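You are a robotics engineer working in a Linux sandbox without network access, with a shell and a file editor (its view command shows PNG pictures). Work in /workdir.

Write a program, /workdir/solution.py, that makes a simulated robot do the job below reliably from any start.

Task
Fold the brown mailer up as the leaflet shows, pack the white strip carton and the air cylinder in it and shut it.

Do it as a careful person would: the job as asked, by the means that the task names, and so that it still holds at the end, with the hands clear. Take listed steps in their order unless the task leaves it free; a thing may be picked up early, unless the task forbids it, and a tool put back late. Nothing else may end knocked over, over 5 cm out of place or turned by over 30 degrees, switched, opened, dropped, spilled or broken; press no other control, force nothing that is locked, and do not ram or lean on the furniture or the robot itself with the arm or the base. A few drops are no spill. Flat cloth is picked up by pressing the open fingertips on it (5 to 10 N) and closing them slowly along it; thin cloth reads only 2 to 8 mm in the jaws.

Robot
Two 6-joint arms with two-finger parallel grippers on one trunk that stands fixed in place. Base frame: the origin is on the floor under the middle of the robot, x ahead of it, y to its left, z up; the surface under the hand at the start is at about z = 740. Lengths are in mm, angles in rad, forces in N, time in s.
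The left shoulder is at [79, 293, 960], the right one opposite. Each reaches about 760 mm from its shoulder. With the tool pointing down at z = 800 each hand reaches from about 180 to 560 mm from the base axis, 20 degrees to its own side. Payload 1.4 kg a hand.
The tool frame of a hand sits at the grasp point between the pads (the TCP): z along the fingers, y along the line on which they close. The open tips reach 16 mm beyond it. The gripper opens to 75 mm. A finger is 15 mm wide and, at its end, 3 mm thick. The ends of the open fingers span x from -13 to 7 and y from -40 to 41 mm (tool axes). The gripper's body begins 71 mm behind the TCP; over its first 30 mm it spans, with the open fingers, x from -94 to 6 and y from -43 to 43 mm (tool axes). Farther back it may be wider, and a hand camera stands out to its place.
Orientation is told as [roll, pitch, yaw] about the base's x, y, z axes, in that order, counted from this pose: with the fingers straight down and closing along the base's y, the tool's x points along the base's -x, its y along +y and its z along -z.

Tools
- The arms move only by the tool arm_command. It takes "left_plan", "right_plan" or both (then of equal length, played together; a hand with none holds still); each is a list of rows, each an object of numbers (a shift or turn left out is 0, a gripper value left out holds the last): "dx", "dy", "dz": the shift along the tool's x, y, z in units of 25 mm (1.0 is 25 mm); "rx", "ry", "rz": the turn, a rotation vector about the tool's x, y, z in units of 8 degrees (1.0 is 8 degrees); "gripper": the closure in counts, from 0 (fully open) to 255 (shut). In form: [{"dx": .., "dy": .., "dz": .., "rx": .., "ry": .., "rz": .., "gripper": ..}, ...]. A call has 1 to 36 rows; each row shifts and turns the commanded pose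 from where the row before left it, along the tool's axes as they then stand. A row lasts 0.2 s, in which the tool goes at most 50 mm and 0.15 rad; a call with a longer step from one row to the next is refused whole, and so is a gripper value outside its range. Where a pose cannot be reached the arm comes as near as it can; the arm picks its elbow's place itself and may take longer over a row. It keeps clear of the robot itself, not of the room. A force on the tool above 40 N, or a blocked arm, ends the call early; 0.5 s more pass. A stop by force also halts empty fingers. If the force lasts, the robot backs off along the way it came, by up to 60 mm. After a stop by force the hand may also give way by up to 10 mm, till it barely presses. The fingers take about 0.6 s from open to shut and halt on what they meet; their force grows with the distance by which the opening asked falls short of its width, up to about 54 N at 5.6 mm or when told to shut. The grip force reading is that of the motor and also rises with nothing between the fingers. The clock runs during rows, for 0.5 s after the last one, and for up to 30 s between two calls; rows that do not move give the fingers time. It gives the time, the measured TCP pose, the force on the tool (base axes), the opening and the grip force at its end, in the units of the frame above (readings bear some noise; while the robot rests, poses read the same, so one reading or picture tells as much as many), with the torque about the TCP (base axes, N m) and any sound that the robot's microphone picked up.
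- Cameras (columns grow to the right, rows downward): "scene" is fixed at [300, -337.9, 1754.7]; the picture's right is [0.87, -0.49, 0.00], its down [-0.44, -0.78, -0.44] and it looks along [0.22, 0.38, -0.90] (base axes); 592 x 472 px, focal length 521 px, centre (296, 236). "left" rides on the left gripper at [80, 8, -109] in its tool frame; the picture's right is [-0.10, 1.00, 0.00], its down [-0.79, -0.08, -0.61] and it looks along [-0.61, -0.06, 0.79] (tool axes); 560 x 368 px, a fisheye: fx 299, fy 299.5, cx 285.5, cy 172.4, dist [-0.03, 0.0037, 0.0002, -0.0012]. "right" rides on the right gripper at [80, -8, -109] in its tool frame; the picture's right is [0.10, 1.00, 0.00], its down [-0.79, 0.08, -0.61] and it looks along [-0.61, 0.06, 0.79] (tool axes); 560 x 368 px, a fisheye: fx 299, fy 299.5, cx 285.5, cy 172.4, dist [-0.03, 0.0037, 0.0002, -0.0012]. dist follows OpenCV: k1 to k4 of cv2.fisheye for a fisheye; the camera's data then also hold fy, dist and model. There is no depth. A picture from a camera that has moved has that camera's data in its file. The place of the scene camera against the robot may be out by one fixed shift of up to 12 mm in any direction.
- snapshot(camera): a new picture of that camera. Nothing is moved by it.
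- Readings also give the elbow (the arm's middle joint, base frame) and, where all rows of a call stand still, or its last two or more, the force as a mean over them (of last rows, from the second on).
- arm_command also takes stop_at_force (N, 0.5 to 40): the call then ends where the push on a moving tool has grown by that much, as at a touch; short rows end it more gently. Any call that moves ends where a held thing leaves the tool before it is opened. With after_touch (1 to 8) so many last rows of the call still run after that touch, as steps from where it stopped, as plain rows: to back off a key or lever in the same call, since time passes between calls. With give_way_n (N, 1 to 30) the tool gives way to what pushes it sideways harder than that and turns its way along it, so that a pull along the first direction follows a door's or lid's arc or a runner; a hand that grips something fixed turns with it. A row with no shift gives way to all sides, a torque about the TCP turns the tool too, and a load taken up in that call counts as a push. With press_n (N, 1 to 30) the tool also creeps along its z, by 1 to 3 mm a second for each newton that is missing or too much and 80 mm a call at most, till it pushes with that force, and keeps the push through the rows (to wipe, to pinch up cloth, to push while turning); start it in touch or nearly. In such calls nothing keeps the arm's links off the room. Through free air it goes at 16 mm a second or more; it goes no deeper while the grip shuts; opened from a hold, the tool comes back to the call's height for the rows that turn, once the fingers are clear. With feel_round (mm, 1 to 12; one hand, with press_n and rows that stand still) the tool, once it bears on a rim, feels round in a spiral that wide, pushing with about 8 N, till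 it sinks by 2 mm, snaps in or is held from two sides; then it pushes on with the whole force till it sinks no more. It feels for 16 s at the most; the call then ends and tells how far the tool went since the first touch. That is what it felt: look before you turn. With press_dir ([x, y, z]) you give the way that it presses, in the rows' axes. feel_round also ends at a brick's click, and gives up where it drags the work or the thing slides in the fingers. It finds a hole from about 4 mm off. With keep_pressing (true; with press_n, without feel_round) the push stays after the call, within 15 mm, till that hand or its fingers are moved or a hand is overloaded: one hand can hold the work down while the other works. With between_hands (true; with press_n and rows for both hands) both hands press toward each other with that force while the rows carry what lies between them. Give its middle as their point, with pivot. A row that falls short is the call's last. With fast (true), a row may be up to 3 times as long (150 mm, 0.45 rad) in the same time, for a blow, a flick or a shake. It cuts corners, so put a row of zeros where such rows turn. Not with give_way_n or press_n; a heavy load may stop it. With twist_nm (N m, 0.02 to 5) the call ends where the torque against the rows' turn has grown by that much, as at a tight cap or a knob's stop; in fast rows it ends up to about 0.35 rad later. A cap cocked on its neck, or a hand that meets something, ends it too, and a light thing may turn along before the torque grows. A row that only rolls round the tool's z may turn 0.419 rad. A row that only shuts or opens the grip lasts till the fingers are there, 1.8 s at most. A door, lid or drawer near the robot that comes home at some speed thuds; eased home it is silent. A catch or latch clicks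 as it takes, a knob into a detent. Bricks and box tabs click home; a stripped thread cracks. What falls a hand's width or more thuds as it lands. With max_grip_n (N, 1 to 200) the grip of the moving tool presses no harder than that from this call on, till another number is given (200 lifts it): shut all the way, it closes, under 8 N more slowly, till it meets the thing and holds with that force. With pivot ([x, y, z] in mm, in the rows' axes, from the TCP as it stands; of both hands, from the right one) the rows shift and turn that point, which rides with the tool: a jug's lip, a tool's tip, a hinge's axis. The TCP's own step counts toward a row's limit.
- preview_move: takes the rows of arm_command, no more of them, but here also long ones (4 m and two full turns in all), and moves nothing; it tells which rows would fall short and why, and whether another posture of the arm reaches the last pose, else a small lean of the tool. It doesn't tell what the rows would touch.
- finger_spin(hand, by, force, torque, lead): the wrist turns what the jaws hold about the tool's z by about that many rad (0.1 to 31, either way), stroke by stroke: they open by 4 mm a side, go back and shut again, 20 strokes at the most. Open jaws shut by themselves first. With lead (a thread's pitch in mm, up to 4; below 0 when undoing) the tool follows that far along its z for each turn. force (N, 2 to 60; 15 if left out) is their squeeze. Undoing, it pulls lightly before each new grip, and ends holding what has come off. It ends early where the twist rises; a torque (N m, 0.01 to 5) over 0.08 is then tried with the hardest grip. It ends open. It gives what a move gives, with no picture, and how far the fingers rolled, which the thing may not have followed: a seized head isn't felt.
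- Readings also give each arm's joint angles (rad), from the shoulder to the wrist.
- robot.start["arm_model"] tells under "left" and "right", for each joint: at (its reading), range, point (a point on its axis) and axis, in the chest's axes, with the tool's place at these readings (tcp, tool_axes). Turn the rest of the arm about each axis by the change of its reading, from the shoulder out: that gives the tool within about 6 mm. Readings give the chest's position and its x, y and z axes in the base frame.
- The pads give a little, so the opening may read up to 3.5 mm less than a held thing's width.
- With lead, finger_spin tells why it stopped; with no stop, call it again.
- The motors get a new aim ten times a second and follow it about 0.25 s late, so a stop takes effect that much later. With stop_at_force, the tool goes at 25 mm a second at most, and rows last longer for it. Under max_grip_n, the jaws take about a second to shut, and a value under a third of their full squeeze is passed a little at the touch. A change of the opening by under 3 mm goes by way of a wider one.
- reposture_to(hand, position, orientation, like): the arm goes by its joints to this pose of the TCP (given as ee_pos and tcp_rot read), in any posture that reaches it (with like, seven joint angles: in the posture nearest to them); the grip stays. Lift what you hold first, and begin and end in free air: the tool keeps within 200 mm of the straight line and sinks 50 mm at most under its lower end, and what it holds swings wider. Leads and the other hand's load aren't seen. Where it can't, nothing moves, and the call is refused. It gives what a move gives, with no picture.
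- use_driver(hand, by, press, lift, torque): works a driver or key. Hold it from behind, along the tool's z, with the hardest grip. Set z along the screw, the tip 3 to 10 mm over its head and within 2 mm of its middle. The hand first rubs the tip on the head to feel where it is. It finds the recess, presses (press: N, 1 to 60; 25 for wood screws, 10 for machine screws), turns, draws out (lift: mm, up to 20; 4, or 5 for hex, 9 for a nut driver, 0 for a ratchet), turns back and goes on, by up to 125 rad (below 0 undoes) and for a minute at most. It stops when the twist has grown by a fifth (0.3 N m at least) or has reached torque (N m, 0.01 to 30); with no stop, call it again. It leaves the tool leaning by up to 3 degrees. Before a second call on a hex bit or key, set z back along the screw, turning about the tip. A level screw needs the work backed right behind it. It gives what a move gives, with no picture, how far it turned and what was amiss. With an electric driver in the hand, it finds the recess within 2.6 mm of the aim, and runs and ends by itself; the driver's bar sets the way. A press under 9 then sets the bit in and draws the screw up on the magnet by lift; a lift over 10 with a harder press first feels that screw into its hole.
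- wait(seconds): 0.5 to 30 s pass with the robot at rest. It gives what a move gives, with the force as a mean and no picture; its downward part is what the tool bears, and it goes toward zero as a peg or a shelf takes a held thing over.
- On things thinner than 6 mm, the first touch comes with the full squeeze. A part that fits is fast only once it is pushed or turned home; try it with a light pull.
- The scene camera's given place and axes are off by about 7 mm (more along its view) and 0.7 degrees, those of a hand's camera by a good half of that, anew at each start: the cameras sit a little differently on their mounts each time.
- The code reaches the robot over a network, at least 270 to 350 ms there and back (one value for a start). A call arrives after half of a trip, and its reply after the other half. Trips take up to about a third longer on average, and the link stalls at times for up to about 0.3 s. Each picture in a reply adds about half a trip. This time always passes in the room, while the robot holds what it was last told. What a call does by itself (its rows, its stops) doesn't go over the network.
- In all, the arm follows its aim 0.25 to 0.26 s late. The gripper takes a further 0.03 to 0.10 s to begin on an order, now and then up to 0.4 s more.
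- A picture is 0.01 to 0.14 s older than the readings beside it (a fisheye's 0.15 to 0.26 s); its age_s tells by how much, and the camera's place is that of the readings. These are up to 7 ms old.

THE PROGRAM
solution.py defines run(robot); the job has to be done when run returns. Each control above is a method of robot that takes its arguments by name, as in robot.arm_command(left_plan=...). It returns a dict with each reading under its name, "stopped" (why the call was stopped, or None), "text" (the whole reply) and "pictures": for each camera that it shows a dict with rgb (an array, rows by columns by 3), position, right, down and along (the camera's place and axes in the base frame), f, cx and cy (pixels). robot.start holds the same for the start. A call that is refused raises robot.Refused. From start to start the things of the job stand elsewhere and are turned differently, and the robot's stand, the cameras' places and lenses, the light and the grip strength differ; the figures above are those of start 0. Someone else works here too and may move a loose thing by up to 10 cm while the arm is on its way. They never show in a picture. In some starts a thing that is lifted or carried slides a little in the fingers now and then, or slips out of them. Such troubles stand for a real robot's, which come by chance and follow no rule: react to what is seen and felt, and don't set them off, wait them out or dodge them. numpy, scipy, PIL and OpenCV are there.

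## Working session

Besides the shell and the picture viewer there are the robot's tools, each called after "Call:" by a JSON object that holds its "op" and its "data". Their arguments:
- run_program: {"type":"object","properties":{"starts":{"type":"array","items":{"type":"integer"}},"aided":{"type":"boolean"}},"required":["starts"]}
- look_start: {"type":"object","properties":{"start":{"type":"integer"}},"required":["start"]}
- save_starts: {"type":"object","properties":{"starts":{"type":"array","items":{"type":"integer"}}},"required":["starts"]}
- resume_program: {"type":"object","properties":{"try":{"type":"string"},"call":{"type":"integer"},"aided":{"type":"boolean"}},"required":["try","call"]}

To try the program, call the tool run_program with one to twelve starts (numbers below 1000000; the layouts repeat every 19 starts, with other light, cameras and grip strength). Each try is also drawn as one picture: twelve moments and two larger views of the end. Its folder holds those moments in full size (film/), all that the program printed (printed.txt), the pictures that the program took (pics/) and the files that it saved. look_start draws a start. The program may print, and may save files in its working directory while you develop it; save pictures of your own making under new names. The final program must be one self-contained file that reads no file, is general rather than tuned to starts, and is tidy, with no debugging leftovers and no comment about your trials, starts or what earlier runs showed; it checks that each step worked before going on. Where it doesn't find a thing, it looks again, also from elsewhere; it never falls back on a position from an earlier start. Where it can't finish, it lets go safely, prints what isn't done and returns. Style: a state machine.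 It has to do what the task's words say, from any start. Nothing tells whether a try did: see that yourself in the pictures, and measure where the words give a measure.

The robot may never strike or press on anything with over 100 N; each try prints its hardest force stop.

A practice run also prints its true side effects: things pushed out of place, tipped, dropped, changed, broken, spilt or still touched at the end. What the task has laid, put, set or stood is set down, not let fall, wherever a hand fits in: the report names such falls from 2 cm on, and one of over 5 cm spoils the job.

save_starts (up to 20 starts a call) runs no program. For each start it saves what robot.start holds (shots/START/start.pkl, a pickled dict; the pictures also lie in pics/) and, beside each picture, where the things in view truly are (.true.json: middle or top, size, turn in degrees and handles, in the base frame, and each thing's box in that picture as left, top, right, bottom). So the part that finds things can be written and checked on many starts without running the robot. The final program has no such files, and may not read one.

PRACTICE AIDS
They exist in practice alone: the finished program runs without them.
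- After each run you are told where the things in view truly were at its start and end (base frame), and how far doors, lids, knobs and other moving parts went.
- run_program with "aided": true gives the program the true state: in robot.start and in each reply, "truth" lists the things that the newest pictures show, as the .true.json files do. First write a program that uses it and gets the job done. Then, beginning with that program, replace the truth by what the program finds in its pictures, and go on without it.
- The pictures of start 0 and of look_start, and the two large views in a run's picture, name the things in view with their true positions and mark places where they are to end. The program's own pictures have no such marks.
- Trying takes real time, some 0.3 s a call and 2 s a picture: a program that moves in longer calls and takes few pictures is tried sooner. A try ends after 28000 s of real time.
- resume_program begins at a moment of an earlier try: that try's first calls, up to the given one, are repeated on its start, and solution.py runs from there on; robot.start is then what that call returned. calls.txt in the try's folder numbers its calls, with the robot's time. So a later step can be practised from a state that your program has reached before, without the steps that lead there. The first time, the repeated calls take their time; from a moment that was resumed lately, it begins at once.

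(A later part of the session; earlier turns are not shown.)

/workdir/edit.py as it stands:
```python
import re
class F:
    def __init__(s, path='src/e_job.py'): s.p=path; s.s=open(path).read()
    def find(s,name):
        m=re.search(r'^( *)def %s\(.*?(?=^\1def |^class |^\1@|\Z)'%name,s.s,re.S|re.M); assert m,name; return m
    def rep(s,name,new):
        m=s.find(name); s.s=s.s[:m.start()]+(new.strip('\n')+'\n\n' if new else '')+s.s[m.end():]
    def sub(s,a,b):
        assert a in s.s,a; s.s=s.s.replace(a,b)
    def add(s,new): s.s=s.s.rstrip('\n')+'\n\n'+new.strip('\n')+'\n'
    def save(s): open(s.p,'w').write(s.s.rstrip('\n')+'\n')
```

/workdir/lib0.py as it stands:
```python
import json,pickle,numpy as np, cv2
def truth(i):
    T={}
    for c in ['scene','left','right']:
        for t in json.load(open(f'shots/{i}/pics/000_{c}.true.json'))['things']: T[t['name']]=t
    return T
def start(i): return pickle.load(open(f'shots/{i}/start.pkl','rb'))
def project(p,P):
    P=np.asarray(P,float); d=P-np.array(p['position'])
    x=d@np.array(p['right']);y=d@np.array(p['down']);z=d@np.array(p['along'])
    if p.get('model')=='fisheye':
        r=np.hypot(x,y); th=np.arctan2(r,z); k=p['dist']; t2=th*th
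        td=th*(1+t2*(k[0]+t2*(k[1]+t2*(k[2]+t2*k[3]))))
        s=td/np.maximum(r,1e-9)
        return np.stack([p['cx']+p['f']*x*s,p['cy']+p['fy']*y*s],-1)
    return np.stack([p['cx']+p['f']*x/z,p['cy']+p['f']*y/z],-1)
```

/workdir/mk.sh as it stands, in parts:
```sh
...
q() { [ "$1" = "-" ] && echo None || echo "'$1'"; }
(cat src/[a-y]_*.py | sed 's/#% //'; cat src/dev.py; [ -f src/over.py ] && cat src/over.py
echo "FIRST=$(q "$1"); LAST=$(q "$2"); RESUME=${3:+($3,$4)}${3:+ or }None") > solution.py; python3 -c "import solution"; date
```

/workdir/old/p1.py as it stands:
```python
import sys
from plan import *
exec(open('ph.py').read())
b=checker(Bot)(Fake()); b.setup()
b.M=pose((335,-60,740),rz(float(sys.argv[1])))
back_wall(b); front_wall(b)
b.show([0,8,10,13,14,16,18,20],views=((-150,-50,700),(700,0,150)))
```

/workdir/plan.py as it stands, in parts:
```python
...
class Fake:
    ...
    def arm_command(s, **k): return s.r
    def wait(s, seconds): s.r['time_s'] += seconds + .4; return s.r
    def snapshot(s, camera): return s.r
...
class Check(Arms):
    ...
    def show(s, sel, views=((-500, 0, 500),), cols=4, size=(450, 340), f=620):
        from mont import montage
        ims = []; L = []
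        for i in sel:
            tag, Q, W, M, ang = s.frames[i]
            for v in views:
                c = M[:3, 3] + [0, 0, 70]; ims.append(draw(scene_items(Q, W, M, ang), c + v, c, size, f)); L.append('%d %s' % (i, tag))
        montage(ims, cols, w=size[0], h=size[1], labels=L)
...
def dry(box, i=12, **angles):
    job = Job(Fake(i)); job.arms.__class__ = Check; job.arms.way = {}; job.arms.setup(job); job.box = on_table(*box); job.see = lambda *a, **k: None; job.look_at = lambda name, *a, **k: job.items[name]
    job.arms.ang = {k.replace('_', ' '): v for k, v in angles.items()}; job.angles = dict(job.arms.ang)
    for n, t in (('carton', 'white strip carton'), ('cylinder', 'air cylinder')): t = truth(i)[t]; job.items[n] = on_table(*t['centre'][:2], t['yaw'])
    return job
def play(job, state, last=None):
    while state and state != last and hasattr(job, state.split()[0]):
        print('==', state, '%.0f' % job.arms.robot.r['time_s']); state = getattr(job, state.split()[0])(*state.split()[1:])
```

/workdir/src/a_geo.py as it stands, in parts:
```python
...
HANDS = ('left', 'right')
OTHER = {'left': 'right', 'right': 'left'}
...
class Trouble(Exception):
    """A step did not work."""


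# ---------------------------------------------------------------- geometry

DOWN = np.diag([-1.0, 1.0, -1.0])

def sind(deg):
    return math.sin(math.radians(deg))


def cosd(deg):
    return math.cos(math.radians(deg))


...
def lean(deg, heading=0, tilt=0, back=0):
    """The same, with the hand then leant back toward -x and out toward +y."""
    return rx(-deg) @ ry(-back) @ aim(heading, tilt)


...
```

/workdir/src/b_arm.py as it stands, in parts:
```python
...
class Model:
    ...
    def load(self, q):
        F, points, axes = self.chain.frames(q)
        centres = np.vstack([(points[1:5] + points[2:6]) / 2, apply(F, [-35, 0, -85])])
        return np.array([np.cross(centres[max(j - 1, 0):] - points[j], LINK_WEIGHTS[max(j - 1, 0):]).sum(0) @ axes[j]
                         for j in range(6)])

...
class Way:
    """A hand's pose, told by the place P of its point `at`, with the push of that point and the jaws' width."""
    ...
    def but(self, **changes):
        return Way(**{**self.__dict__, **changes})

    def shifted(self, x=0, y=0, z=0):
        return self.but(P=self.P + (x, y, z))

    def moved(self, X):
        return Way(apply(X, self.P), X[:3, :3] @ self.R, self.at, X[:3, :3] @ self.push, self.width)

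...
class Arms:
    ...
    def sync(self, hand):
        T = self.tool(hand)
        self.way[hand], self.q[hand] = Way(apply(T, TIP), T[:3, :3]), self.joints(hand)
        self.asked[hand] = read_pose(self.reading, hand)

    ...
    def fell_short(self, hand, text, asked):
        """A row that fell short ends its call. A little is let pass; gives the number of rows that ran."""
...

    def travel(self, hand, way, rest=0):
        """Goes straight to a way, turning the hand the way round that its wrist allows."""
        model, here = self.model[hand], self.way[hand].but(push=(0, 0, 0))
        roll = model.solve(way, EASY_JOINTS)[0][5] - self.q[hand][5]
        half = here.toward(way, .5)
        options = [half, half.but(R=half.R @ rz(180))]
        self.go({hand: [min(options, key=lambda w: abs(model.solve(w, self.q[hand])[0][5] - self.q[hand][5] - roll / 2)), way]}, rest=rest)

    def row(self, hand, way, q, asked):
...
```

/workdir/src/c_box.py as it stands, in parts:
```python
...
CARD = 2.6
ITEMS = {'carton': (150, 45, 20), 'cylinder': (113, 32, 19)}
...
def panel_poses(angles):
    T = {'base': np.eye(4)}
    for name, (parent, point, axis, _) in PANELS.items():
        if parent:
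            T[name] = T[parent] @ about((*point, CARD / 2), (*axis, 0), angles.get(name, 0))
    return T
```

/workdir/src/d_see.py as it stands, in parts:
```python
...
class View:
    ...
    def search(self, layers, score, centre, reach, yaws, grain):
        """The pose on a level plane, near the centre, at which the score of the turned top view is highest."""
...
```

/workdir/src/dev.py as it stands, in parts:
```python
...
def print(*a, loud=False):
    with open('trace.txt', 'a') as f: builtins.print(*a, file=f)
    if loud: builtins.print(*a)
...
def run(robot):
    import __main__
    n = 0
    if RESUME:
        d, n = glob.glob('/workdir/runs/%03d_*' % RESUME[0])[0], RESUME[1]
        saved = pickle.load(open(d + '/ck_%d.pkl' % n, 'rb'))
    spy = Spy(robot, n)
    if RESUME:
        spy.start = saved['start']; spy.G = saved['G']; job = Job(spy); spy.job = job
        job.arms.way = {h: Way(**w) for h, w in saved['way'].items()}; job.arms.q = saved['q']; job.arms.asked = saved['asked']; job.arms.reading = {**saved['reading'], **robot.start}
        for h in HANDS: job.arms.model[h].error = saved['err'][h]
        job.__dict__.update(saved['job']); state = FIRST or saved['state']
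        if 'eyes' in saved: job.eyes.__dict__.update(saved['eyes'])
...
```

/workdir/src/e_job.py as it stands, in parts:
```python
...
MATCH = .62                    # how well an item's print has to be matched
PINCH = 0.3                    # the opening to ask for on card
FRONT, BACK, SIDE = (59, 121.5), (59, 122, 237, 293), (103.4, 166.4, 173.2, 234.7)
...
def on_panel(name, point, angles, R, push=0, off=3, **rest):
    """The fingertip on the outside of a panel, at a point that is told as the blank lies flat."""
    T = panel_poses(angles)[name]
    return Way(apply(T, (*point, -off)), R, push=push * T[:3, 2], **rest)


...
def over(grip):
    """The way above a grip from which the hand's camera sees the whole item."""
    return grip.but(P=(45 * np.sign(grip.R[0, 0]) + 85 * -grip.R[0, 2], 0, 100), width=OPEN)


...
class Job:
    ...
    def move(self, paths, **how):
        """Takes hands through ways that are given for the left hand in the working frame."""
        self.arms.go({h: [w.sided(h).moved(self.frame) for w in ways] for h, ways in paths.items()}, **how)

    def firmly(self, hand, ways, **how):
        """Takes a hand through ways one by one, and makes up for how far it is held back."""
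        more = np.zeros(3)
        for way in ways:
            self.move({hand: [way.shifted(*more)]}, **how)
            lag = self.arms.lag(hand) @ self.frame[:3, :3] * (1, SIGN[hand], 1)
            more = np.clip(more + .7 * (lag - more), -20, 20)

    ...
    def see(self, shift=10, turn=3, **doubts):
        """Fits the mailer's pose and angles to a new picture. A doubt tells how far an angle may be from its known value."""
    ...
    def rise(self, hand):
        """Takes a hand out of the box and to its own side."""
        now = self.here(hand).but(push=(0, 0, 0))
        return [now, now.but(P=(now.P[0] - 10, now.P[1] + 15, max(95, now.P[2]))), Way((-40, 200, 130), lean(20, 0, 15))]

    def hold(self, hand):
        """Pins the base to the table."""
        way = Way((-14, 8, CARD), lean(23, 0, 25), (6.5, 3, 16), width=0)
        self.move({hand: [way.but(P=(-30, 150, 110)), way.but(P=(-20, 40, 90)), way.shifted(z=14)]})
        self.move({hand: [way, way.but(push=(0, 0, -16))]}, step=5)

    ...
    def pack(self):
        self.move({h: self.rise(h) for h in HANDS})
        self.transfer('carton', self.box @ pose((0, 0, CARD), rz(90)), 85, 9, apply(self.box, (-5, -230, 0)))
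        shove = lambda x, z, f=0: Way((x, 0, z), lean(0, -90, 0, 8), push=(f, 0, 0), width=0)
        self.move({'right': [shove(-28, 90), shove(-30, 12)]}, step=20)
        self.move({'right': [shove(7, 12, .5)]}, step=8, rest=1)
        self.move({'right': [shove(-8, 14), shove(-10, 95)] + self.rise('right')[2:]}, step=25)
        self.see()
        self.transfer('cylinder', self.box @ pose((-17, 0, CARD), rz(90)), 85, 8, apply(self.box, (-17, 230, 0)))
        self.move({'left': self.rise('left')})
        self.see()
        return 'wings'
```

View /workdir/pics/m.png

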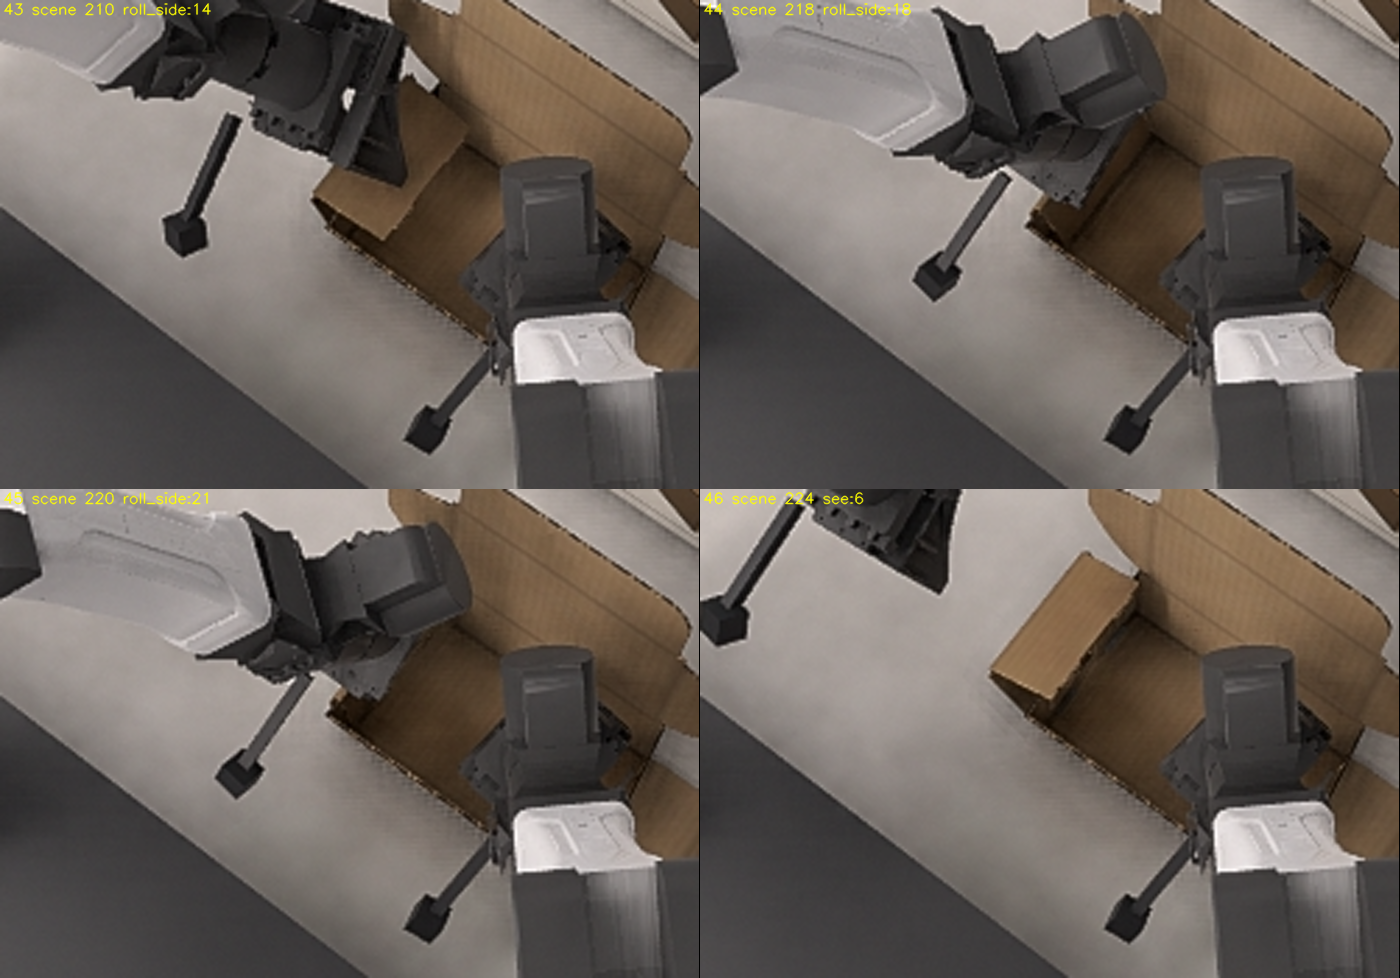

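```bash
cd /workdir; sed -n '80,$p' plan.py; cat p1.py | tail -20; python3 - <<'E'
import pickle
L=pickle.load(open('runs/053_start4/log.pkl','rb'))
for l in L:
    if l[0].startswith('snap 220'):
        for t in l[1]['truth']:
            if t['name'].startswith('brown'): print(t)
        print(l[1].keys())
E
```

```text
class Fake:
    """Ideal robot for dry runs."""
    Refused = Exception
    def __init__(s, i=12):
        s.start = dict(start(i)); s.r = dict(s.start); s.r['stopped'] = None
    def arm_command(s, **k): return s.r
    def wait(s, seconds): s.r['time_s'] += seconds + .4; return s.r
    def snapshot(s, camera): return s.r
def report(A, B, worst, extra=()):
    res = {'hands': nearest(A['left'], A['right'])}
    for h in HANDS:
        res[h[0] + '-bar'] = nearest([x for x in A[h] if x[0].name != 'upper'], [(BODY[0], np.eye(4))]); res[h[0] + '-tab'] = lowest(A[h])
        res[h[0] + '-box'] = nearest([x for x in A[h] if not x[0].name.startswith('tip')], B)
        res[h[0] + '-tip'] = nearest([x for x in A[h] if x[0].name.startswith('tip')], [b for b in B if b[0].name != 'base'])
        if extra: res[h[0] + '-obs'] = nearest(A[h], extra)
    for key, v in res.items():
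        if key not in worst or v < worst[key]: worst[key] = v
LIM = {'hands': 25, 'bar': 25, 'tab': 7, 'box': 6, 'obs': 20, 'tip': -5, 'cmd': 12}
def worst_text(worst): return ['%s=%.0f(%s)' % (k, v[0], '/'.join(v[1:])) for k, v in worst.items() if v[0] < LIM[k.split('-')[-1]]]
def scene_items(Q, W, M, ang):
    return [(x, (205, 160, 105)) for x in boxparts(M, ang)] + [(x, (110, 130, 220)) for x in parts('left', Q['left'], W['left'])] + [(x, (110, 200, 130)) for x in parts('right', Q['right'], W['right'])]
class Check(Arms):
    def setup(s, job):
        s.job = job
        for h in HANDS: s.model[h].error = np.zeros(24); s.sync(h)
        s.ang = {}; s.next = None; s.w = {h: 75. for h in HANDS}; s.frames = []; s.boxM = None; s.nextM = None; s.quiet = False; s.obs = OBS; s.miss = {}
    def hint(s, M=None, later=None, **a):
        if later is not None: s.later = later
        if later is not None and M is None: return
        s.next = {**(s.next or s.ang), **{k.replace('_', ' '): v for k, v in a.items()}}; s.nextM = M
    def tool(s, h): return s.way[h].T if h in s.way else Arms.tool(s, h)
    def anchor(s): pass
    def width(s, h): return getattr(s, 'fake_width', {}).get(h) or max(s.w[h], 3)
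    def missed(s, h, miss):
        if miss[0] > 1.5 or miss[1] > .02: s.miss[h] = max(s.miss.get(h, (0, 0)), (round(miss[0]), round(math.degrees(miss[1]))))
    def go(s, paths, step=35, turn=0.12, rest=0, **o):
        f = sys._getframe(1)
        while f.f_code.co_name in ('move', 'travel', 'firmly'): f = f.f_back
        tag = '%s:%d' % (f.f_code.co_name[:9], f.f_lineno - f.f_code.co_firstlineno)
        s.miss = {}; P = s.rows(paths, step, turn)
        n = max(len(p) for p in P.values()); a0 = s.ang; a1 = s.next or a0; s.next = None
        M0 = s.job.box; M1 = s.nextM if s.nextM is not None else M0; s.nextM = None
        worst = {}; qs = {h: [s.q[h]] for h in P}
        for k in range(n):
            for h, p in P.items():
                s.way[h], s.q[h], s.asked[h] = p[k]; qs[h].append(s.q[h])
                if s.way[h].width is not None: s.w[h] = s.way[h].width
            f = (k + 1) / n; ang = {x: a0.get(x, 0) + f * (a1[x] - a0.get(x, 0)) for x in a1}; M = blend(M0, M1, f)
            if s.quiet or (k % 2 and k < n - 1): continue
            report({h: parts(h, s.q[h], s.w[h]) for h in HANDS}, boxparts(M, ang), worst, s.obs)
            C = {h: parts(h, s.model[h].chain.ik(s.asked[h], TIP, s.q[h], -9, 9)[0], s.w[h]) for h in HANDS}
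            worst['cmd'] = min(worst.get('cmd', (99,)), nearest(C['left'], C['right']))
        s.ang = a1; s.robot.r['time_s'] += (n + rest) * .2 + .9
        s.frames.append((tag, dict(s.q), dict(s.w), M1, a1))
        if s.quiet: return
        out = worst_text(worst) + ['MISS %s %s' % x for x in s.miss.items()]
        for h in P:
            c = s.model[h].chain; Q = np.array(qs[h]); m = np.minimum(Q - c.lo, c.hi - Q).min(0)
            if m.min() < .2: out.append('%s-q%d=%.2f' % (h[0], m.argmin() + 1, m.min()))
            if np.abs(np.diff(Q, axis=0)).max() > .3: out.append('%s-jump=%.2f' % (h[0], np.abs(np.diff(Q, axis=0)).max()))
        if out or VERBOSE: print('%2d %5.1f %-12s' % (len(s.frames) - 1, s.robot.r['time_s'], tag), *out)
    def show(s, sel, views=((-500, 0, 500),), cols=4, size=(450, 340), f=620):
        from mont import montage
        ims = []; L = []
        for i in sel:
            tag, Q, W, M, ang = s.frames[i]
            for v in views:
                c = M[:3, 3] + [0, 0, 70]; ims.append(draw(scene_items(Q, W, M, ang), c + v, c, size, f)); L.append('%d %s' % (i, tag))
        montage(ims, cols, w=size[0], h=size[1], labels=L)
VERBOSE = False
def dry(box, i=12, **angles):
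    job = Job(Fake(i)); job.arms.__class__ = Check; job.arms.way = {}; job.arms.setup(job); job.box = on_table(*box); job.see = lambda *a, **k: None; job.look_at = lambda name, *a, **k: job.items[name]
    job.arms.ang = {k.replace('_', ' '): v for k, v in angles.items()}; job.angles = dict(job.arms.ang)
    for n, t in (('carton', 'white strip carton'), ('cylinder', 'air cylinder')): t = truth(i)[t]; job.items[n] = on_table(*t['centre'][:2], t['yaw'])
    return job
def play(job, state, last=None):
    while state and state != last and hasattr(job, state.split()[0]):
        print('==', state, '%.0f' % job.arms.robot.r['time_s']); state = getattr(job, state.split()[0])(*state.split()[1:])
from plan import *
j=dry((370,15,0),back=81,front=81,left_front_ear=87,left_back_ear=81,right_front_ear=87,right_back_ear=81,left_outer=22,left_inner=60)
j.arms.quiet=True; j.move({h: j.rise(h) for h in HANDS}); j.arms.quiet=False
j.firmly=lambda h,w,**k: j.move({h:w},**k)
play(j,'roll_side left','crease_side right')
j.arms.show([3,4,5,8],views=((-420,0,120),(-250,150,450)))
class V:
    def __init__(s,B): s.B=B
    def find_blank(s): return s.B
for i in (0,3,4,6,10,11,13):
    t=truth(i)['brown mailer']; j=dry((*t['centre'][:2],t['yaw']+90),i); print(i)
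    j.eyes.look=lambda c: V(j.box); j.eyes.calibrate=lambda b,*a: b
    j.survey(); print([tuple(j.arms.model[h].chain.fk(f[1][h])[:3,3].round().astype(int).tolist()) for h,fr in (('left',j.arms.frames[3:10]),('right',j.arms.frames[11:18])) for f in fr], j.arms.robot.r['time_s'])
{'name': 'brown mailer', 'centre': [365.0, 12.0, 741.0], 'size': [206.0, 118.0, 3.0], 'yaw': -89.0, 'tilt': 0, 'foot_top_z': [740.0, 743.0]}
{'name': 'brown mailer left inner wall', 'centre': [364.0, 108.0, 778.0], 'handles': [[364.0, 107.0, 754.0]], 'moves': 'turns', 'axis': [1.0, 0.01, 0.0], 'pivot': [364.0, 110.0, 809.0], 'now': 123.2, 'shut_open': [90.0, 0.0]}
{'name': 'brown mailer left outer wall', 'centre': [364.0, 115.0, 773.0], 'moves': 'turns', 'axis': [1.0, 0.01, 0.0], 'pivot': [364.0, 116.0, 741.0], 'now': 90.5, 'shut_open': [90.0, 0.0]}
{'name': 'brown mailer left wall top', 'centre': [364.0, 112.0, 807.0], 'moves': 'turns', 'axis': [1.0, 0.01, 0.0], 'pivot': [364.0, 115.0, 804.0], 'now': 53.2, 'shut_open': [90.0, 0.0]}
{'name': 'brown mailer left front ear', 'centre': [326.0, 112.0, 775.0], 'handles': [[347.0, 112.0, 775.0]], 'moves': 'turns', 'axis': [0.16, 0.0, -0.99], 'pivot': [300.0, 112.0, 773.0], 'now': 90.0, 'shut_open': [90.0, 0.0]}
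{'name': 'brown mailer left back ear', 'centre': [401.0, 113.0, 775.0], 'handles': [[380.0, 113.0, 774.0]], 'moves': 'turns', 'axis': [0.14, 0.0, 0.99], 'pivot': [427.0, 113.0, 773.0], 'now': 90.0, 'shut_open': [90.0, 0.0]}
{'name': 'brown mailer front wall', 'centre': [301.0, 12.0, 772.0], 'moves': 'turns', 'axis': [-0.01, 1.0, 0.0], 'pivot': [306.0, 12.0, 741.0], 'now': 80.9, 'shut_open': [90.0, 0.0]}
{'name': 'brown mailer back wall', 'centre': [428.0, 13.0, 773.0], 'moves': 'turns', 'axis': [0.01, -1.0, 0.0], 'pivot': [424.0, 13.0, 741.0], 'now': 82.1, 'shut_open': [90.0, 0.0]}
{'name': 'brown mailer right front ear', 'centre': [328.0, -90.0, 775.0], 'handles': [[349.0, -91.0, 775.0]], 'moves': 'turns', 'axis': [-0.16, 0.0, 0.99], 'pivot': [302.0, -88.0, 773.0], 'now': 85.6, 'shut_open': [90.0, 0.0]}
{'name': 'brown mailer right back ear', 'centre': [404.0, -91.0, 775.0], 'handles': [[383.0, -95.0, 774.0]], 'moves': 'turns', 'axis': [-0.14, 0.0, -0.99], 'pivot': [430.0, -87.0, 773.0], 'now': 81.0, 'shut_open': [90.0, 0.0]}
{'name': 'brown mailer left lid wing', 'centre': [435.0, 129.0, 862.0], 'handles': [[436.0, 151.0, 874.0]], 'moves': 'turns', 'axis': [0.07, 0.0, 1.0], 'pivot': [436.0, 105.0, 860.0], 'now': 0.3, 'shut_open': [90.0, 0.0]}
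{'name': 'brown mailer right outer wall', 'centre': [367.0, -123.0, 742.0], 'moves': 'turns', 'axis': [-1.0, -0.01, 0.0], 'pivot': [366.0, -91.0, 741.0], 'now': 0.6, 'shut_open': [90.0, 0.0]}
{'name': 'brown mailer lid', 'centre': [437.0, 13.0, 861.0], 'moves': 'turns', 'axis': [0.01, -1.0, 0.0], 'pivot': [433.0, 13.0, 804.0], 'now': 3.8, 'shut_open': [90.0, 0.0]}
{'name': 'brown mailer right wall top', 'centre': [367.0, -157.0, 742.0], 'moves': 'turns', 'axis': [-1.0, -0.01, 0.0], 'pivot': [367.0, -154.0, 742.0], 'now': 0.1, 'shut_open': [90.0, 0.0]}
dict_keys(['stopped', 'text', 'time_s', 'left_ee_pos', 'left_tcp_rot', 'left_force', 'left_mean force', 'left_moment', 'left_width', 'left_grasp_force', 'left_joint angles', 'left_elbow', 'right_ee_pos', 'right_tcp_rot', 'right_force', 'right_mean force', 'right_moment', 'right_width', 'right_grasp_force', 'right_joint angles', 'right_elbow', "left joints allow a turn about the tool's z of", 'chest position', 'chest axes', 'truth', 'pictures', 'taken'])
```

```bash
cd /workdir; python3 - <<'E'
from edit import F
f=F('src/b_arm.py')
f.rep('go','''
    def go(self, paths, step=35, turn=0.12, rest=0, retries=3, keep=False, **options):
        """Takes hands through their ways. With keep, a held thing that leaves the jaws ends the move."""
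        rows = {h: r + r[-1:] * rest for h, r in self.rows(paths, step, turn).items()}
        while all(rows.values()):
            before = {h: [self.asked[h]] + [row[2] for row in r] for h, r in rows.items()}
            self.reading = self.robot.arm_command(**{h + '_plan': [self.row(h, *row) for row in r[:36]] for h, r in rows.items()}, **options)
            if self.reading['stopped']:
                rest_of = self.recover(rows, retries, keep)
                return self.go(rest_of, step, turn, rest, retries - 1, keep, **options)
            done = 36
            for key, text in self.reading.items():
                if 'out of reach' in key:
                    done = self.fell_short(key.split()[0], text, before)
            rows = {h: r[done:] for h, r in rows.items()}
''')
f.rep('resume','''
    def recover(self, rows, retries, keep):
        """After a stop both hands have let up. One that pinned the work presses again. Gives the ways that are left."""
        why = self.reading['stopped']
        number, let_go = re.search(r'row (\\d+)', why), 'left the tool' in why
        pressing = {h: way for h, way in self.way.items() if h not in rows and way.push[2] < -10}
        for h in HANDS:
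            self.sync(h)
        if let_go and keep:
            raise Slip('a thing slipped out of the jaws')
        if not (retries and (let_go or any(f'({h} hand)' in why for h in pressing))):
            raise Trouble(f'a move was cut short ({why})')
        if pressing:
            self.go({h: [way.but(push=(0, 0, 0)), way] for h, way in pressing.items()}, step=6, retries=0)
        done = int(number[1]) if number else 36
        return {h: [row[0] for row in r[min(max(done - 2, 0), len(r) - 1):]] for h, r in rows.items()}
''')
f.sub("def travel(self, hand, way, rest=0):","def travel(self, hand, way, **how):")
f.sub("way]}, rest=rest)","way]}, **how)")
f.save()
f=F('src/a_geo.py')
f.sub('''    """A step did not work."""
''','''    """A step did not work."""


class Slip(Trouble):
    """A carried thing left the jaws."""
''')
f.save()
f=F('src/dev.py')
f.sub("glob.glob('/workdir/runs/%03d_*' % RESUME[0])[0]","'/workdir/runs/' + RESUME[0]")
f.save()
E
sed -i "s/\${3:+(\$3,\$4)}/\${3:+('\$3',\$4)}/" mk.sh; cat mk.sh
cat > tr.sh <<'E'
#!/bin/bash
# tr.sh DIR FROM [N] [width]
sed -n "/^== .* $2/,\$p" runs/$1*/trace.txt | head -${3:-60} | cut -c1-${4:-200}
E
cat > src/over.py <<'E'
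def roll_side(self, hand):
        x, r = -6, 36
        def lead(outer, bend, out, tilt, push=0, off=2, width=None):
            angles = {'left outer': outer, 'left top': bend * bend / 400, 'left inner': bend - bend * bend / 400}
            way = on_panel('left inner', (x, SIDE[2] + r), angles, lean(out, 0, tilt), push, off)
            width = width or (SIDE[0] + 2 - way.P[1]) / cosd(out)
            return way.but(at=(0, -width / 2, 16), width=width)
        self.hold(OTHER[hand])
        outer = self.angles[f'{hand} outer']
        first = lead(outer, 60, 58, 12, 0, 22, 50)
        self.move({hand: [first.shifted(y=25, z=70), first]})
        self.move({hand: [lead(outer, 60, 58, 12, 0, 2, 50), lead(45, 70, 54, 14, 1.5, 2, 52), lead(70, 82, 46, 18, 2.2, 2, 54), lead(86, 95, 36, 22, 2.6, 2, 52)]}, step=9)
        self.firmly(hand, [lead(90, bend, out, tilt).but(push=(0, -1.5, -down)) for bend, out, tilt, down in
                           ((100, 33, 23, 2.5), (112, 28, 25, 3), (124, 23, 27, 3), (136, 18, 28, 2.5), (148, 13, 28, 2), (160, 8, 28, 1), (172, 3, 28, 0))], step=4)
        home = Way((x, 100, 32), lean(0, 0, 28), width=3)
        self.move({hand: [home]}, rest=3)
        self.arms.robot.snapshot(camera='scene')
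        self.move({hand: [home.but(width=0)]}, rest=3, max_grip_n=15)
        for f in (8, 14, 20, 26):
            self.move({hand: [home.but(width=0, push=(0, 0, -f))]}, rest=2)
        self.arms.robot.snapshot(camera='scene')
        self.move({hand: [home.but(width=0)]}, rest=2)
        self.move({hand: [home.but(width=16)]}, rest=2, max_grip_n=200)
        def hook(out, s, down):
            width = (8 + s * sind(out)) / cosd(out)
            return Way((x, 96, 66), lean(out, 0, 28), (0, -width / 2, 16 - s / cosd(28)), (0, 0, -down), width)
        self.move({hand: [hook(15, 30, 0), hook(30, 25, 0), hook(45, 20, 0)]}, step=6)
        for f in (4, 8, 12, 16):
            self.move({hand: [hook(45, 20, f)]}, rest=2)
        self.arms.robot.snapshot(camera='scene')
        for out, s in ((35, 22), (25, 25), (15, 28), (8, 30), (0, 32)):
            self.move({hand: [hook(out, s, 12)]}, step=5, rest=1)
        self.arms.robot.snapshot(camera='scene')
        self.move({hand: [home.but(width=28)]}, rest=2)
        self.move({hand: [home.shifted(-12, 0, 65).but(width=28)] + self.rise(hand)[2:]})
        self.angles.update({f'{hand} outer': 90, f'{hand} top': 90, f'{hand} inner': 90, 'back': 88, 'front': 88})
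        self.see()
        return 'crease_side right' if hand == 'left' else 'pack'
Job.roll_side = roll_side
E
cat > p1.py <<'E'
from plan import *
exec(open('src/over.py').read())
j=dry((370,15,0),back=81,front=81,left_front_ear=87,left_back_ear=81,right_front_ear=87,right_back_ear=81,left_outer=90,left_top=90,left_inner=90)
j.angles['left outer']=22
j.arms.quiet=True; j.move({h: j.rise(h) for h in HANDS}); j.arms.quiet=False
j.firmly=lambda h,w,**k: j.move({h:w},**k)
play(j,'roll_side left','crease_side right')
j.arms.show([6,15,20,22],views=((-420,0,120),(-250,150,450)))
E
python3 p1.py; ./mk.sh - 'crease_side right' 053_start4 205
```

```text
#!/bin/bash
# mk.sh FIRST LAST [run call]   (- for none)
q() { [ "$1" = "-" ] && echo None || echo "'$1'"; }
(cat src/[a-y]_*.py | sed 's/#% //'; cat src/dev.py; [ -f src/over.py ] && cat src/over.py
echo "FIRST=$(q "$1"); LAST=$(q "$2"); RESUME=${3:+('$3',$4)}${3:+ or }None") > solution.py; python3 -c "import solution"; date
== roll_side left 4
 5  19.4 <lambda>:0   l-box=2(finger+/left outer)
 6  21.1 roll_side:15 hands=25(yawmotor/yawmotor) l-box=-3(finger+/left outer)
 7  22.8 roll_side:17 hands=25(yawmotor/yawmotor) l-box=-5(finger+/left outer)
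 8  24.5 roll_side:19 hands=25(yawmotor/yawmotor) l-box=-5(finger+/left outer)
 9  26.2 roll_side:19 hands=25(yawmotor/yawmotor) l-box=-5(finger+/left outer)
10  27.9 roll_side:19 hands=25(yawmotor/yawmotor) l-box=-5(finger+/left outer)
11  29.6 roll_side:19 hands=25(yawmotor/yawmotor) l-box=-5(finger+/left outer)
12  32.3 roll_side:21 hands=25(yawmotor/yawmotor) l-box=-5(finger+/left outer)
13  33.8 roll_side:22 hands=25(yawmotor/yawmotor) l-box=3(finger+/left outer)
14  36.5 roll_side:26 l-box=-0(finger-/left inner)
15  38.0 roll_side:28 l-box=4(finger-/left top)
16  39.5 roll_side:28 l-box=4(finger-/left top)
17  41.0 roll_side:28 l-box=4(finger-/left top)
18  42.5 roll_side:28 l-box=4(finger-/left top)
19  44.0 roll_side:31 l-box=2(finger-/left top)
20  45.5 roll_side:31 l-box=1(finger-/left top)
21  47.0 roll_side:31 l-box=-0(finger-/left inner)
22  48.5 roll_side:31 l-box=-1(finger-/left inner)
23  50.0 roll_side:31 l-box=-2(finger-/left inner)
24  51.9 roll_side:33 hands=25(yawmotor/yawmotor)
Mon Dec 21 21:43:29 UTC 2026
```

View /workdir/pics/m.png

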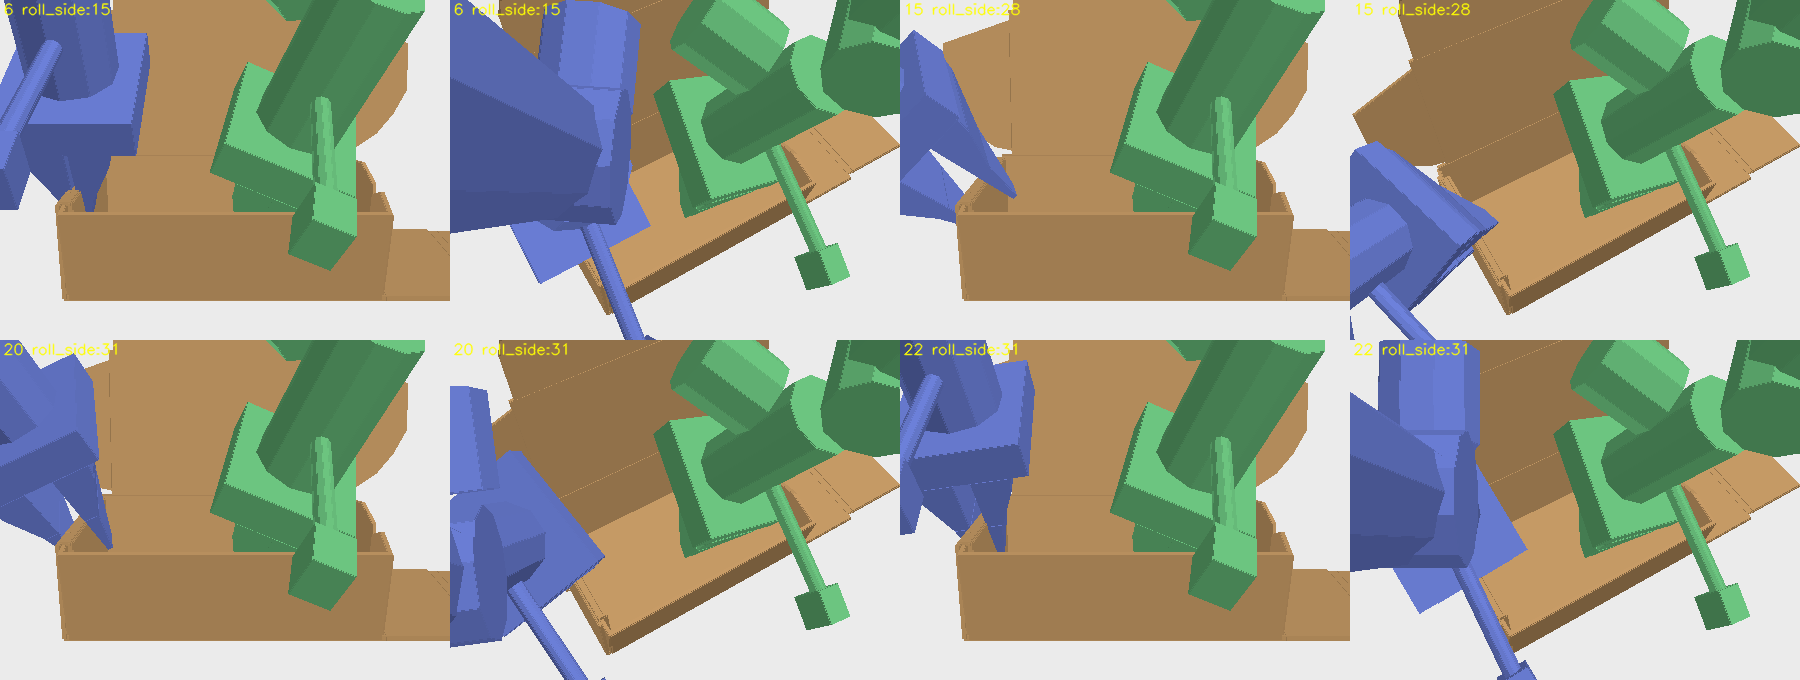

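Call:
{"op": "resume_program", "data": {"try": "053_start4", "call": 205, "aided": true}}

```text
start 4: the program ran to its end; ended at 534 s after 4 calls; force stops 0; side effects: spares box back is still touched; picture: runs/054_start4/film.png
truly, at the start (base frame, mm): brown mailer middle [255.0, -80.0, 742.0], turned -103.0 degrees; white strip carton middle [517.0, -266.0, 752.0], turned -74.0 degrees; brown mailer inside top [259.0, -81.0, 743.0], turned -103.0 degrees; air cylinder middle [358.0, 289.0, 749.0], turned -55.0 degrees; green plug gauge middle [382.0, -528.0, 782.0], turned -90.0 degrees; brown mailer left outer wall middle [287.0, 52.0, 742.0], turned to -0.0 degrees (shut 90.0, open 0.0); brown mailer left wall top middle [295.0, 86.0, 742.0], turned to -0.0 degrees (shut 90.0, open 0.0); yellow oil bottle middle [412.0, -602.0, 790.0], turned -90.0 degrees; red plug gauge middle [382.0, -458.0, 782.0], turned -90.0 degrees; brown mailer left front ear middle [198.0, 64.0, 742.0], turned to -0.0 degrees (shut 90.0, open 0.0); brown mailer left inner wall middle [303.0, 119.0, 742.0], turned to -0.0 degrees (shut 90.0, open 0.0); brown mailer left back ear middle [371.0, 22.0, 742.0], turned to 0.0 degrees (shut 90.0, open 0.0); brown mailer front wall middle [167.0, -59.0, 742.0], turned to -0.0 degrees (shut 90.0, open 0.0); brown mailer back wall middle [343.0, -101.0, 742.0], turned to -0.0 degrees (shut 90.0, open 0.0); brown mailer left lid wing middle [457.0, -9.0, 741.0], turned to 0.0 degrees (shut 90.0, open 0.0); brown mailer lid middle [430.0, -121.0, 741.0], turned to -0.0 degrees (shut 90.0, open 0.0)
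truly, at the end (base frame, mm): brown mailer middle [342.0, -60.0, 742.0], turned 1.0 degrees; white strip carton middle [551.0, -310.0, 750.0], turned 25.0 degrees; brown mailer inside top [342.0, -56.0, 743.0], turned 1.0 degrees; air cylinder middle [534.0, 338.0, 749.0], turned -25.0 degrees; brown mailer back wall middle [340.0, 31.0, 741.0], turned to 0.0 degrees (shut 90.0, open 0.0); brown mailer left back ear middle [214.0, 26.0, 742.0], turned to 0.1 degrees (shut 90.0, open 0.0); brown mailer left outer wall middle [207.0, -63.0, 742.0], turned to 0.1 degrees (shut 90.0, open 0.0); brown mailer lid middle [338.0, 118.0, 752.0], turned to 10.6 degrees (shut 90.0, open 0.0); brown mailer tuck flap middle [337.0, 181.0, 790.0], turned to 67.0 degrees (shut 90.0, open 0.0); brown mailer left lid wing middle [223.0, 116.0, 752.0], turned to 0.2 degrees (shut 90.0, open 0.0); brown mailer left wall top middle [172.0, -64.0, 742.0], turned to -0.0 degrees (shut 90.0, open 0.0); brown mailer front wall middle [344.0, -150.0, 742.0], turned to 0.1 degrees (shut 90.0, open 0.0); brown mailer right back ear middle [466.0, 32.0, 742.0], turned to 1.2 degrees (shut 90.0, open 0.0); brown mailer left front ear middle [218.0, -152.0, 742.0], turned to 0.2 degrees (shut 90.0, open 0.0); brown mailer left inner wall middle [138.0, -65.0, 742.0], turned to -0.1 degrees (shut 90.0, open 0.0); brown mailer right outer wall middle [477.0, -57.0, 742.0], turned to 0.5 degrees (shut 90.0, open 0.0)
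truly, parts that move: brown mailer left outer wall turns from 90 (shut) to 0 (open) degrees: -0 at the start, -0 to 0.4 on the way, 0.1 at the end; brown mailer left wall top turns from 90 (shut) to 0 (open) degrees: -0 at the start, -0 to 0.1 on the way, -0 at the end; brown mailer left front ear turns from 90 (shut) to 0 (open) degrees: -0 at the start, -0 to 0.3 on the way, 0.2 at the end; brown mailer left inner wall turns from 90 (shut) to 0 (open) degrees: -0 at the start, -0.1 to -0 on the way, -0.1 at the end; brown mailer left back ear turns from 90 (shut) to 0 (open) degrees: 0 at the start, 0 to 0.1 on the way, 0.1 at the end; brown mailer front wall turns from 90 (shut) to 0 (open) degrees: -0 at the start, -0 to 0.2 on the way, 0.1 at the end; brown mailer back wall turns from 90 (shut) to 0 (open) degrees: -0 at the start, -0.3 to 10.1 on the way, 0 at the end; brown mailer left lid wing turns from 90 (shut) to 0 (open) degrees: 0 at the start, 0 to 0.2 on the way, 0.2 at the end
ERROR Trouble("a pose is out of the right arm's reach (row 1 (row 1: the arm would meet the robot's body; short by 37.0 mm and 0.122 rad))") [('run', 1439), ('roll_side', 1451), ('hold', 1209), ('move', 849), ('go', 361), ('fell_short', 374)]
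```

```bash
cd /workdir; python3 - <<'E'
from edit import F
f=F()
f.rep('hold','''
    def hold(self, hand, z=CARD):
        """Pins the base to the table, through what lies on it up to the height z."""
        way = Way((-14, 8, z), lean(23, 0, 25), (6.5, 3, 16), width=0)
        self.move({hand: [way.but(P=(-30, 150, 110)), way.but(P=(-20, 40, 90)), way.shifted(z=14)]})
        self.move({hand: [way, way.but(push=(0, 0, -16))]}, step=5)
''')
f.sub("return 'wings'","return 'wing left'")
f.add('''
    def wing(self, hand):
        """Leads a wing of the lid round with the tip of one jaw and squeezes it against the lid, which the other jaw backs."""
        def lead(angle, push=0, off=2, back=0, width=None):
            way = on_panel('left wing', (172, 131), {**self.angles, 'left wing': angle}, lean(62, 90, 0, back), push, off)
            width = width or on_panel('lid', (172, 0), self.angles, DOWN).P[0] - way.P[0]
            return way.but(at=(3, width / 2, 16), width=width)
        self.move({h: self.rise(h) for h in HANDS})
        self.hold(OTHER[hand], CARD + ITEMS['cylinder'][2])
        first = lead(0, 0, 22, width=30)
        self.move({hand: [first.shifted(-50, 75, 10), first.shifted(0, 55, 5), first]})
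        #@ **{hand + ' wing': 70}
        self.move({hand: [lead(0, 0, 5, width=30), lead(30, 2.5, 5, width=45), lead(70, 2, 3, 5, 56)]}, step=8)
        self.arms.robot.snapshot(camera='scene')
        #@ **{hand + ' wing': 135}
        self.firmly(hand, [lead(90, 1.5, back=8, width=52), lead(105, 1.5, back=5), lead(120, 1), lead(135)], step=5)
        self.move({hand: [lead(146)]}, step=5)
        self.arms.robot.snapshot(camera='scene')
        self.arms.wait(7)
        #@ **{hand + ' wing': 80}
        self.move({hand: [lead(120, width=48), lead(95, width=56), lead(80, 0, 8, width=60), lead(80, 0, 50, width=60)]}, step=12)
        self.angles[f'{hand} wing'] = 80
        self.see()
        return 'wing right' if hand == 'left' else 'flap'

    def flap(self):
        """Takes the tuck flap by its end and gives it a first bend."""
        def grip(angle, out=0, width=PINCH):
            T = panel_poses({**self.angles, 'flap': angle})['flap']
            upright = panel_poses({'back': 90})['flap']
            return Way((275, 70, CARD / 2), upright[:3, :3].T @ lean(FLAP_LEAN, -90), width=width).shifted(y=out).moved(T)
        self.move({h: self.rise(h) for h in HANDS})
        self.move({'left': [grip(0, 110, 40).shifted(x=-50), grip(0, 50, 40), grip(0, 0, 40)]}, step=25, rest=1)
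        self.move({'left': [grip(0)]}, rest=1)
        #@ flap=95
        self.move({'left': [grip(a).but(push=(0, 0, -2)) for a in (15, 35, 55, 75, 95)]}, step=8, turn=.1)
        self.arms.robot.snapshot(camera='scene')
        self.arms.wait(2)
        #@ flap=56
        self.move({'left': [grip(75), grip(58)]}, step=12)
        self.move({'left': [grip(58, 0, 20), grip(58, 60, 20)]}, step=20)
        self.angles['flap'] = 56
        self.see()
        return 'tuck'

    def tuck(self):
        """Leads the flap down till the jaws span it and the lid as a wedge, carries that behind the front wall and presses the lid home."""
        def tips(lid, flap, reach):
            angles = {**self.angles, 'lid': lid, 'flap': flap}
            return on_panel('flap', (237 + 36, 0), angles, DOWN, off=1).P, on_panel('lid', (237 - reach, 0), angles, DOWN, off=1).P
        def lead(flap, tilt, width, up=0, down=0):
            P = tips(self.angles['lid'], flap, 0)[0]
            return Way(P + (0, 0, up), lean(0, -90, 0, tilt), (0, -width / 2, 16), (0, 0, -down), width)
        def wedge(lid, flap, reach, push):
            front, back = tips(lid, flap, reach)
            width, tilt = np.linalg.norm(back - front), math.degrees(math.atan2(*(back - front)[::-2]))
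            return Way(back, lean(0, -90, 0, tilt), (0, width / 2, 16), push * np.array([sind(lid), 0, -cosd(lid)]), width)
        start = self.angles['lid']
        self.move({'left': [lead(56, 10, 55, 40).shifted(-20, 110, 0), lead(56, 10, 55, 40), lead(56, 10, 55, 12)]})
        #@ flap=105
        self.move({'left': [lead(56, 10, 55), lead(72, 8, 52, 0, 2), lead(90, 5, 48, 0, 3), lead(105, 3, 44, 0, 3)]}, step=6)
        self.arms.robot.snapshot(camera='scene')
        for lid, flap, reach, push in ((start + 8, 113, 20, 3), (start + 20, 115, 28, 3), (38, 115, 34, 2.5), (50, 115, 36, 1.5), (60, 115, 36, 1), (70, 113, 36, .5)):
            #@ lid=lid, flap=flap
            self.move({'left': [wedge(lid, flap, reach, push)]}, step=5)
            self.arms.robot.snapshot(camera='scene')
        def press(lid, down=0, up=0):
            P = tips(lid, 90, 36)[1]
            return Way(P + (0, 0, up), lean(0, -90, 0, 22), (0, 32, 16), (0, 0, -down), 64)
        #@ flap=100
        self.move({'left': [press(71, 1)]}, step=5)
        #@ lid=92, flap=90
        self.move({'left': [press(82, 2), press(92, 5)]}, step=5, rest=2)
        self.arms.robot.snapshot(camera='scene')
        self.arms.wait(10)
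        self.move({'left': [press(92), press(92, 0, 15)]}, step=4)
        self.move({'left': [press(92, 0, 70), Way((-40, 200, 150), lean(20, 0, 15))]})
        self.angles.update(lid=90, flap=90)
        self.see()
        self.arms.wait(20)
        self.see()
''')
f.sub("PINCH = 0.3","FLAP_LEAN = 62\nPINCH = 0.3")
f.save()
E
cat > p1.py <<'E'
from plan import *
j=dry((370,15,0),back=88,front=88,lid=5,left_front_ear=90,left_back_ear=90,right_front_ear=90,right_back_ear=90,left_outer=90,left_top=90,left_inner=90,right_outer=90,right_top=90,right_inner=90)
j.arms.quiet=True; j.move({h: j.rise(h) for h in HANDS}); j.arms.quiet=False
j.firmly=lambda h,w,**k: j.move({h:w},**k)
play(j,'wing left')
print([(i,f[0]) for i,f in enumerate(j.arms.frames)])
j.arms.show(eval(sys.argv[1]),views=((-330,260,330),),cols=4)
E
python3 p1.py '[4,5,7,15,20,21,25,26,28,30,31,33]'
```

```text
== wing left 4
 6  20.5 <lambda>:0   l-box=4(finger-/lid)
 7  21.8 wing:15      l-box=2(finger-/left wing)
== wing right 32
10  40.1 hold:3       l-box=-10(body/left wing)
11  42.4 hold:4       l-box=-1(body/left wing)
12  47.3 wing:9       l-box=-1(body/left wing)
13  50.0 wing:11      l-box=-1(body/left wing)
14  53.1 <lambda>:0   l-box=-1(body/left wing) r-box=4(finger+/lid) r-q6=0.04
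15  54.4 wing:15      l-box=-1(body/left wing) r-box=2(finger+/lid) r-q6=0.09
16  64.7 wing:19      l-box=-1(body/left wing) r-q6=0.09
== flap 65
17  70.2 flap:6       l-box=-1(body/left wing)
20  81.3 flap:10      MISS left (1, 12) l-q4=0.03
21  85.8 flap:14      MISS left (1, 8) l-q4=0.03
== tuck 88
23  91.8 tuck:13      MISS left (0, 4) l-q4=0.03
24  94.5 tuck:15      l-q4=0.04
25  96.4 tuck:19      l-q4=0.07
26  98.3 tuck:19      l-q4=0.07
[(0, '<module>:2'), (1, 'wing:6'), (2, 'hold:3'), (3, 'hold:4'), (4, 'wing:9'), (5, 'wing:11'), (6, '<lambda>:0'), (7, 'wing:15'), (8, 'wing:19'), (9, 'wing:6'), (10, 'hold:3'), (11, 'hold:4'), (12, 'wing:9'), (13, 'wing:11'), (14, '<lambda>:0'), (15, 'wing:15'), (16, 'wing:19'), (17, 'flap:6'), (18, 'flap:7'), (19, 'flap:8'), (20, 'flap:10'), (21, 'flap:14'), (22, 'flap:15'), (23, 'tuck:13'), (24, 'tuck:15'), (25, 'tuck:19'), (26, 'tuck:19'), (27, 'tuck:19'), (28, 'tuck:19'), (29, 'tuck:19'), (30, 'tuck:19'), (31, 'tuck:25'), (32, 'tuck:27'), (33, 'tuck:30'), (34, 'tuck:31')]
```

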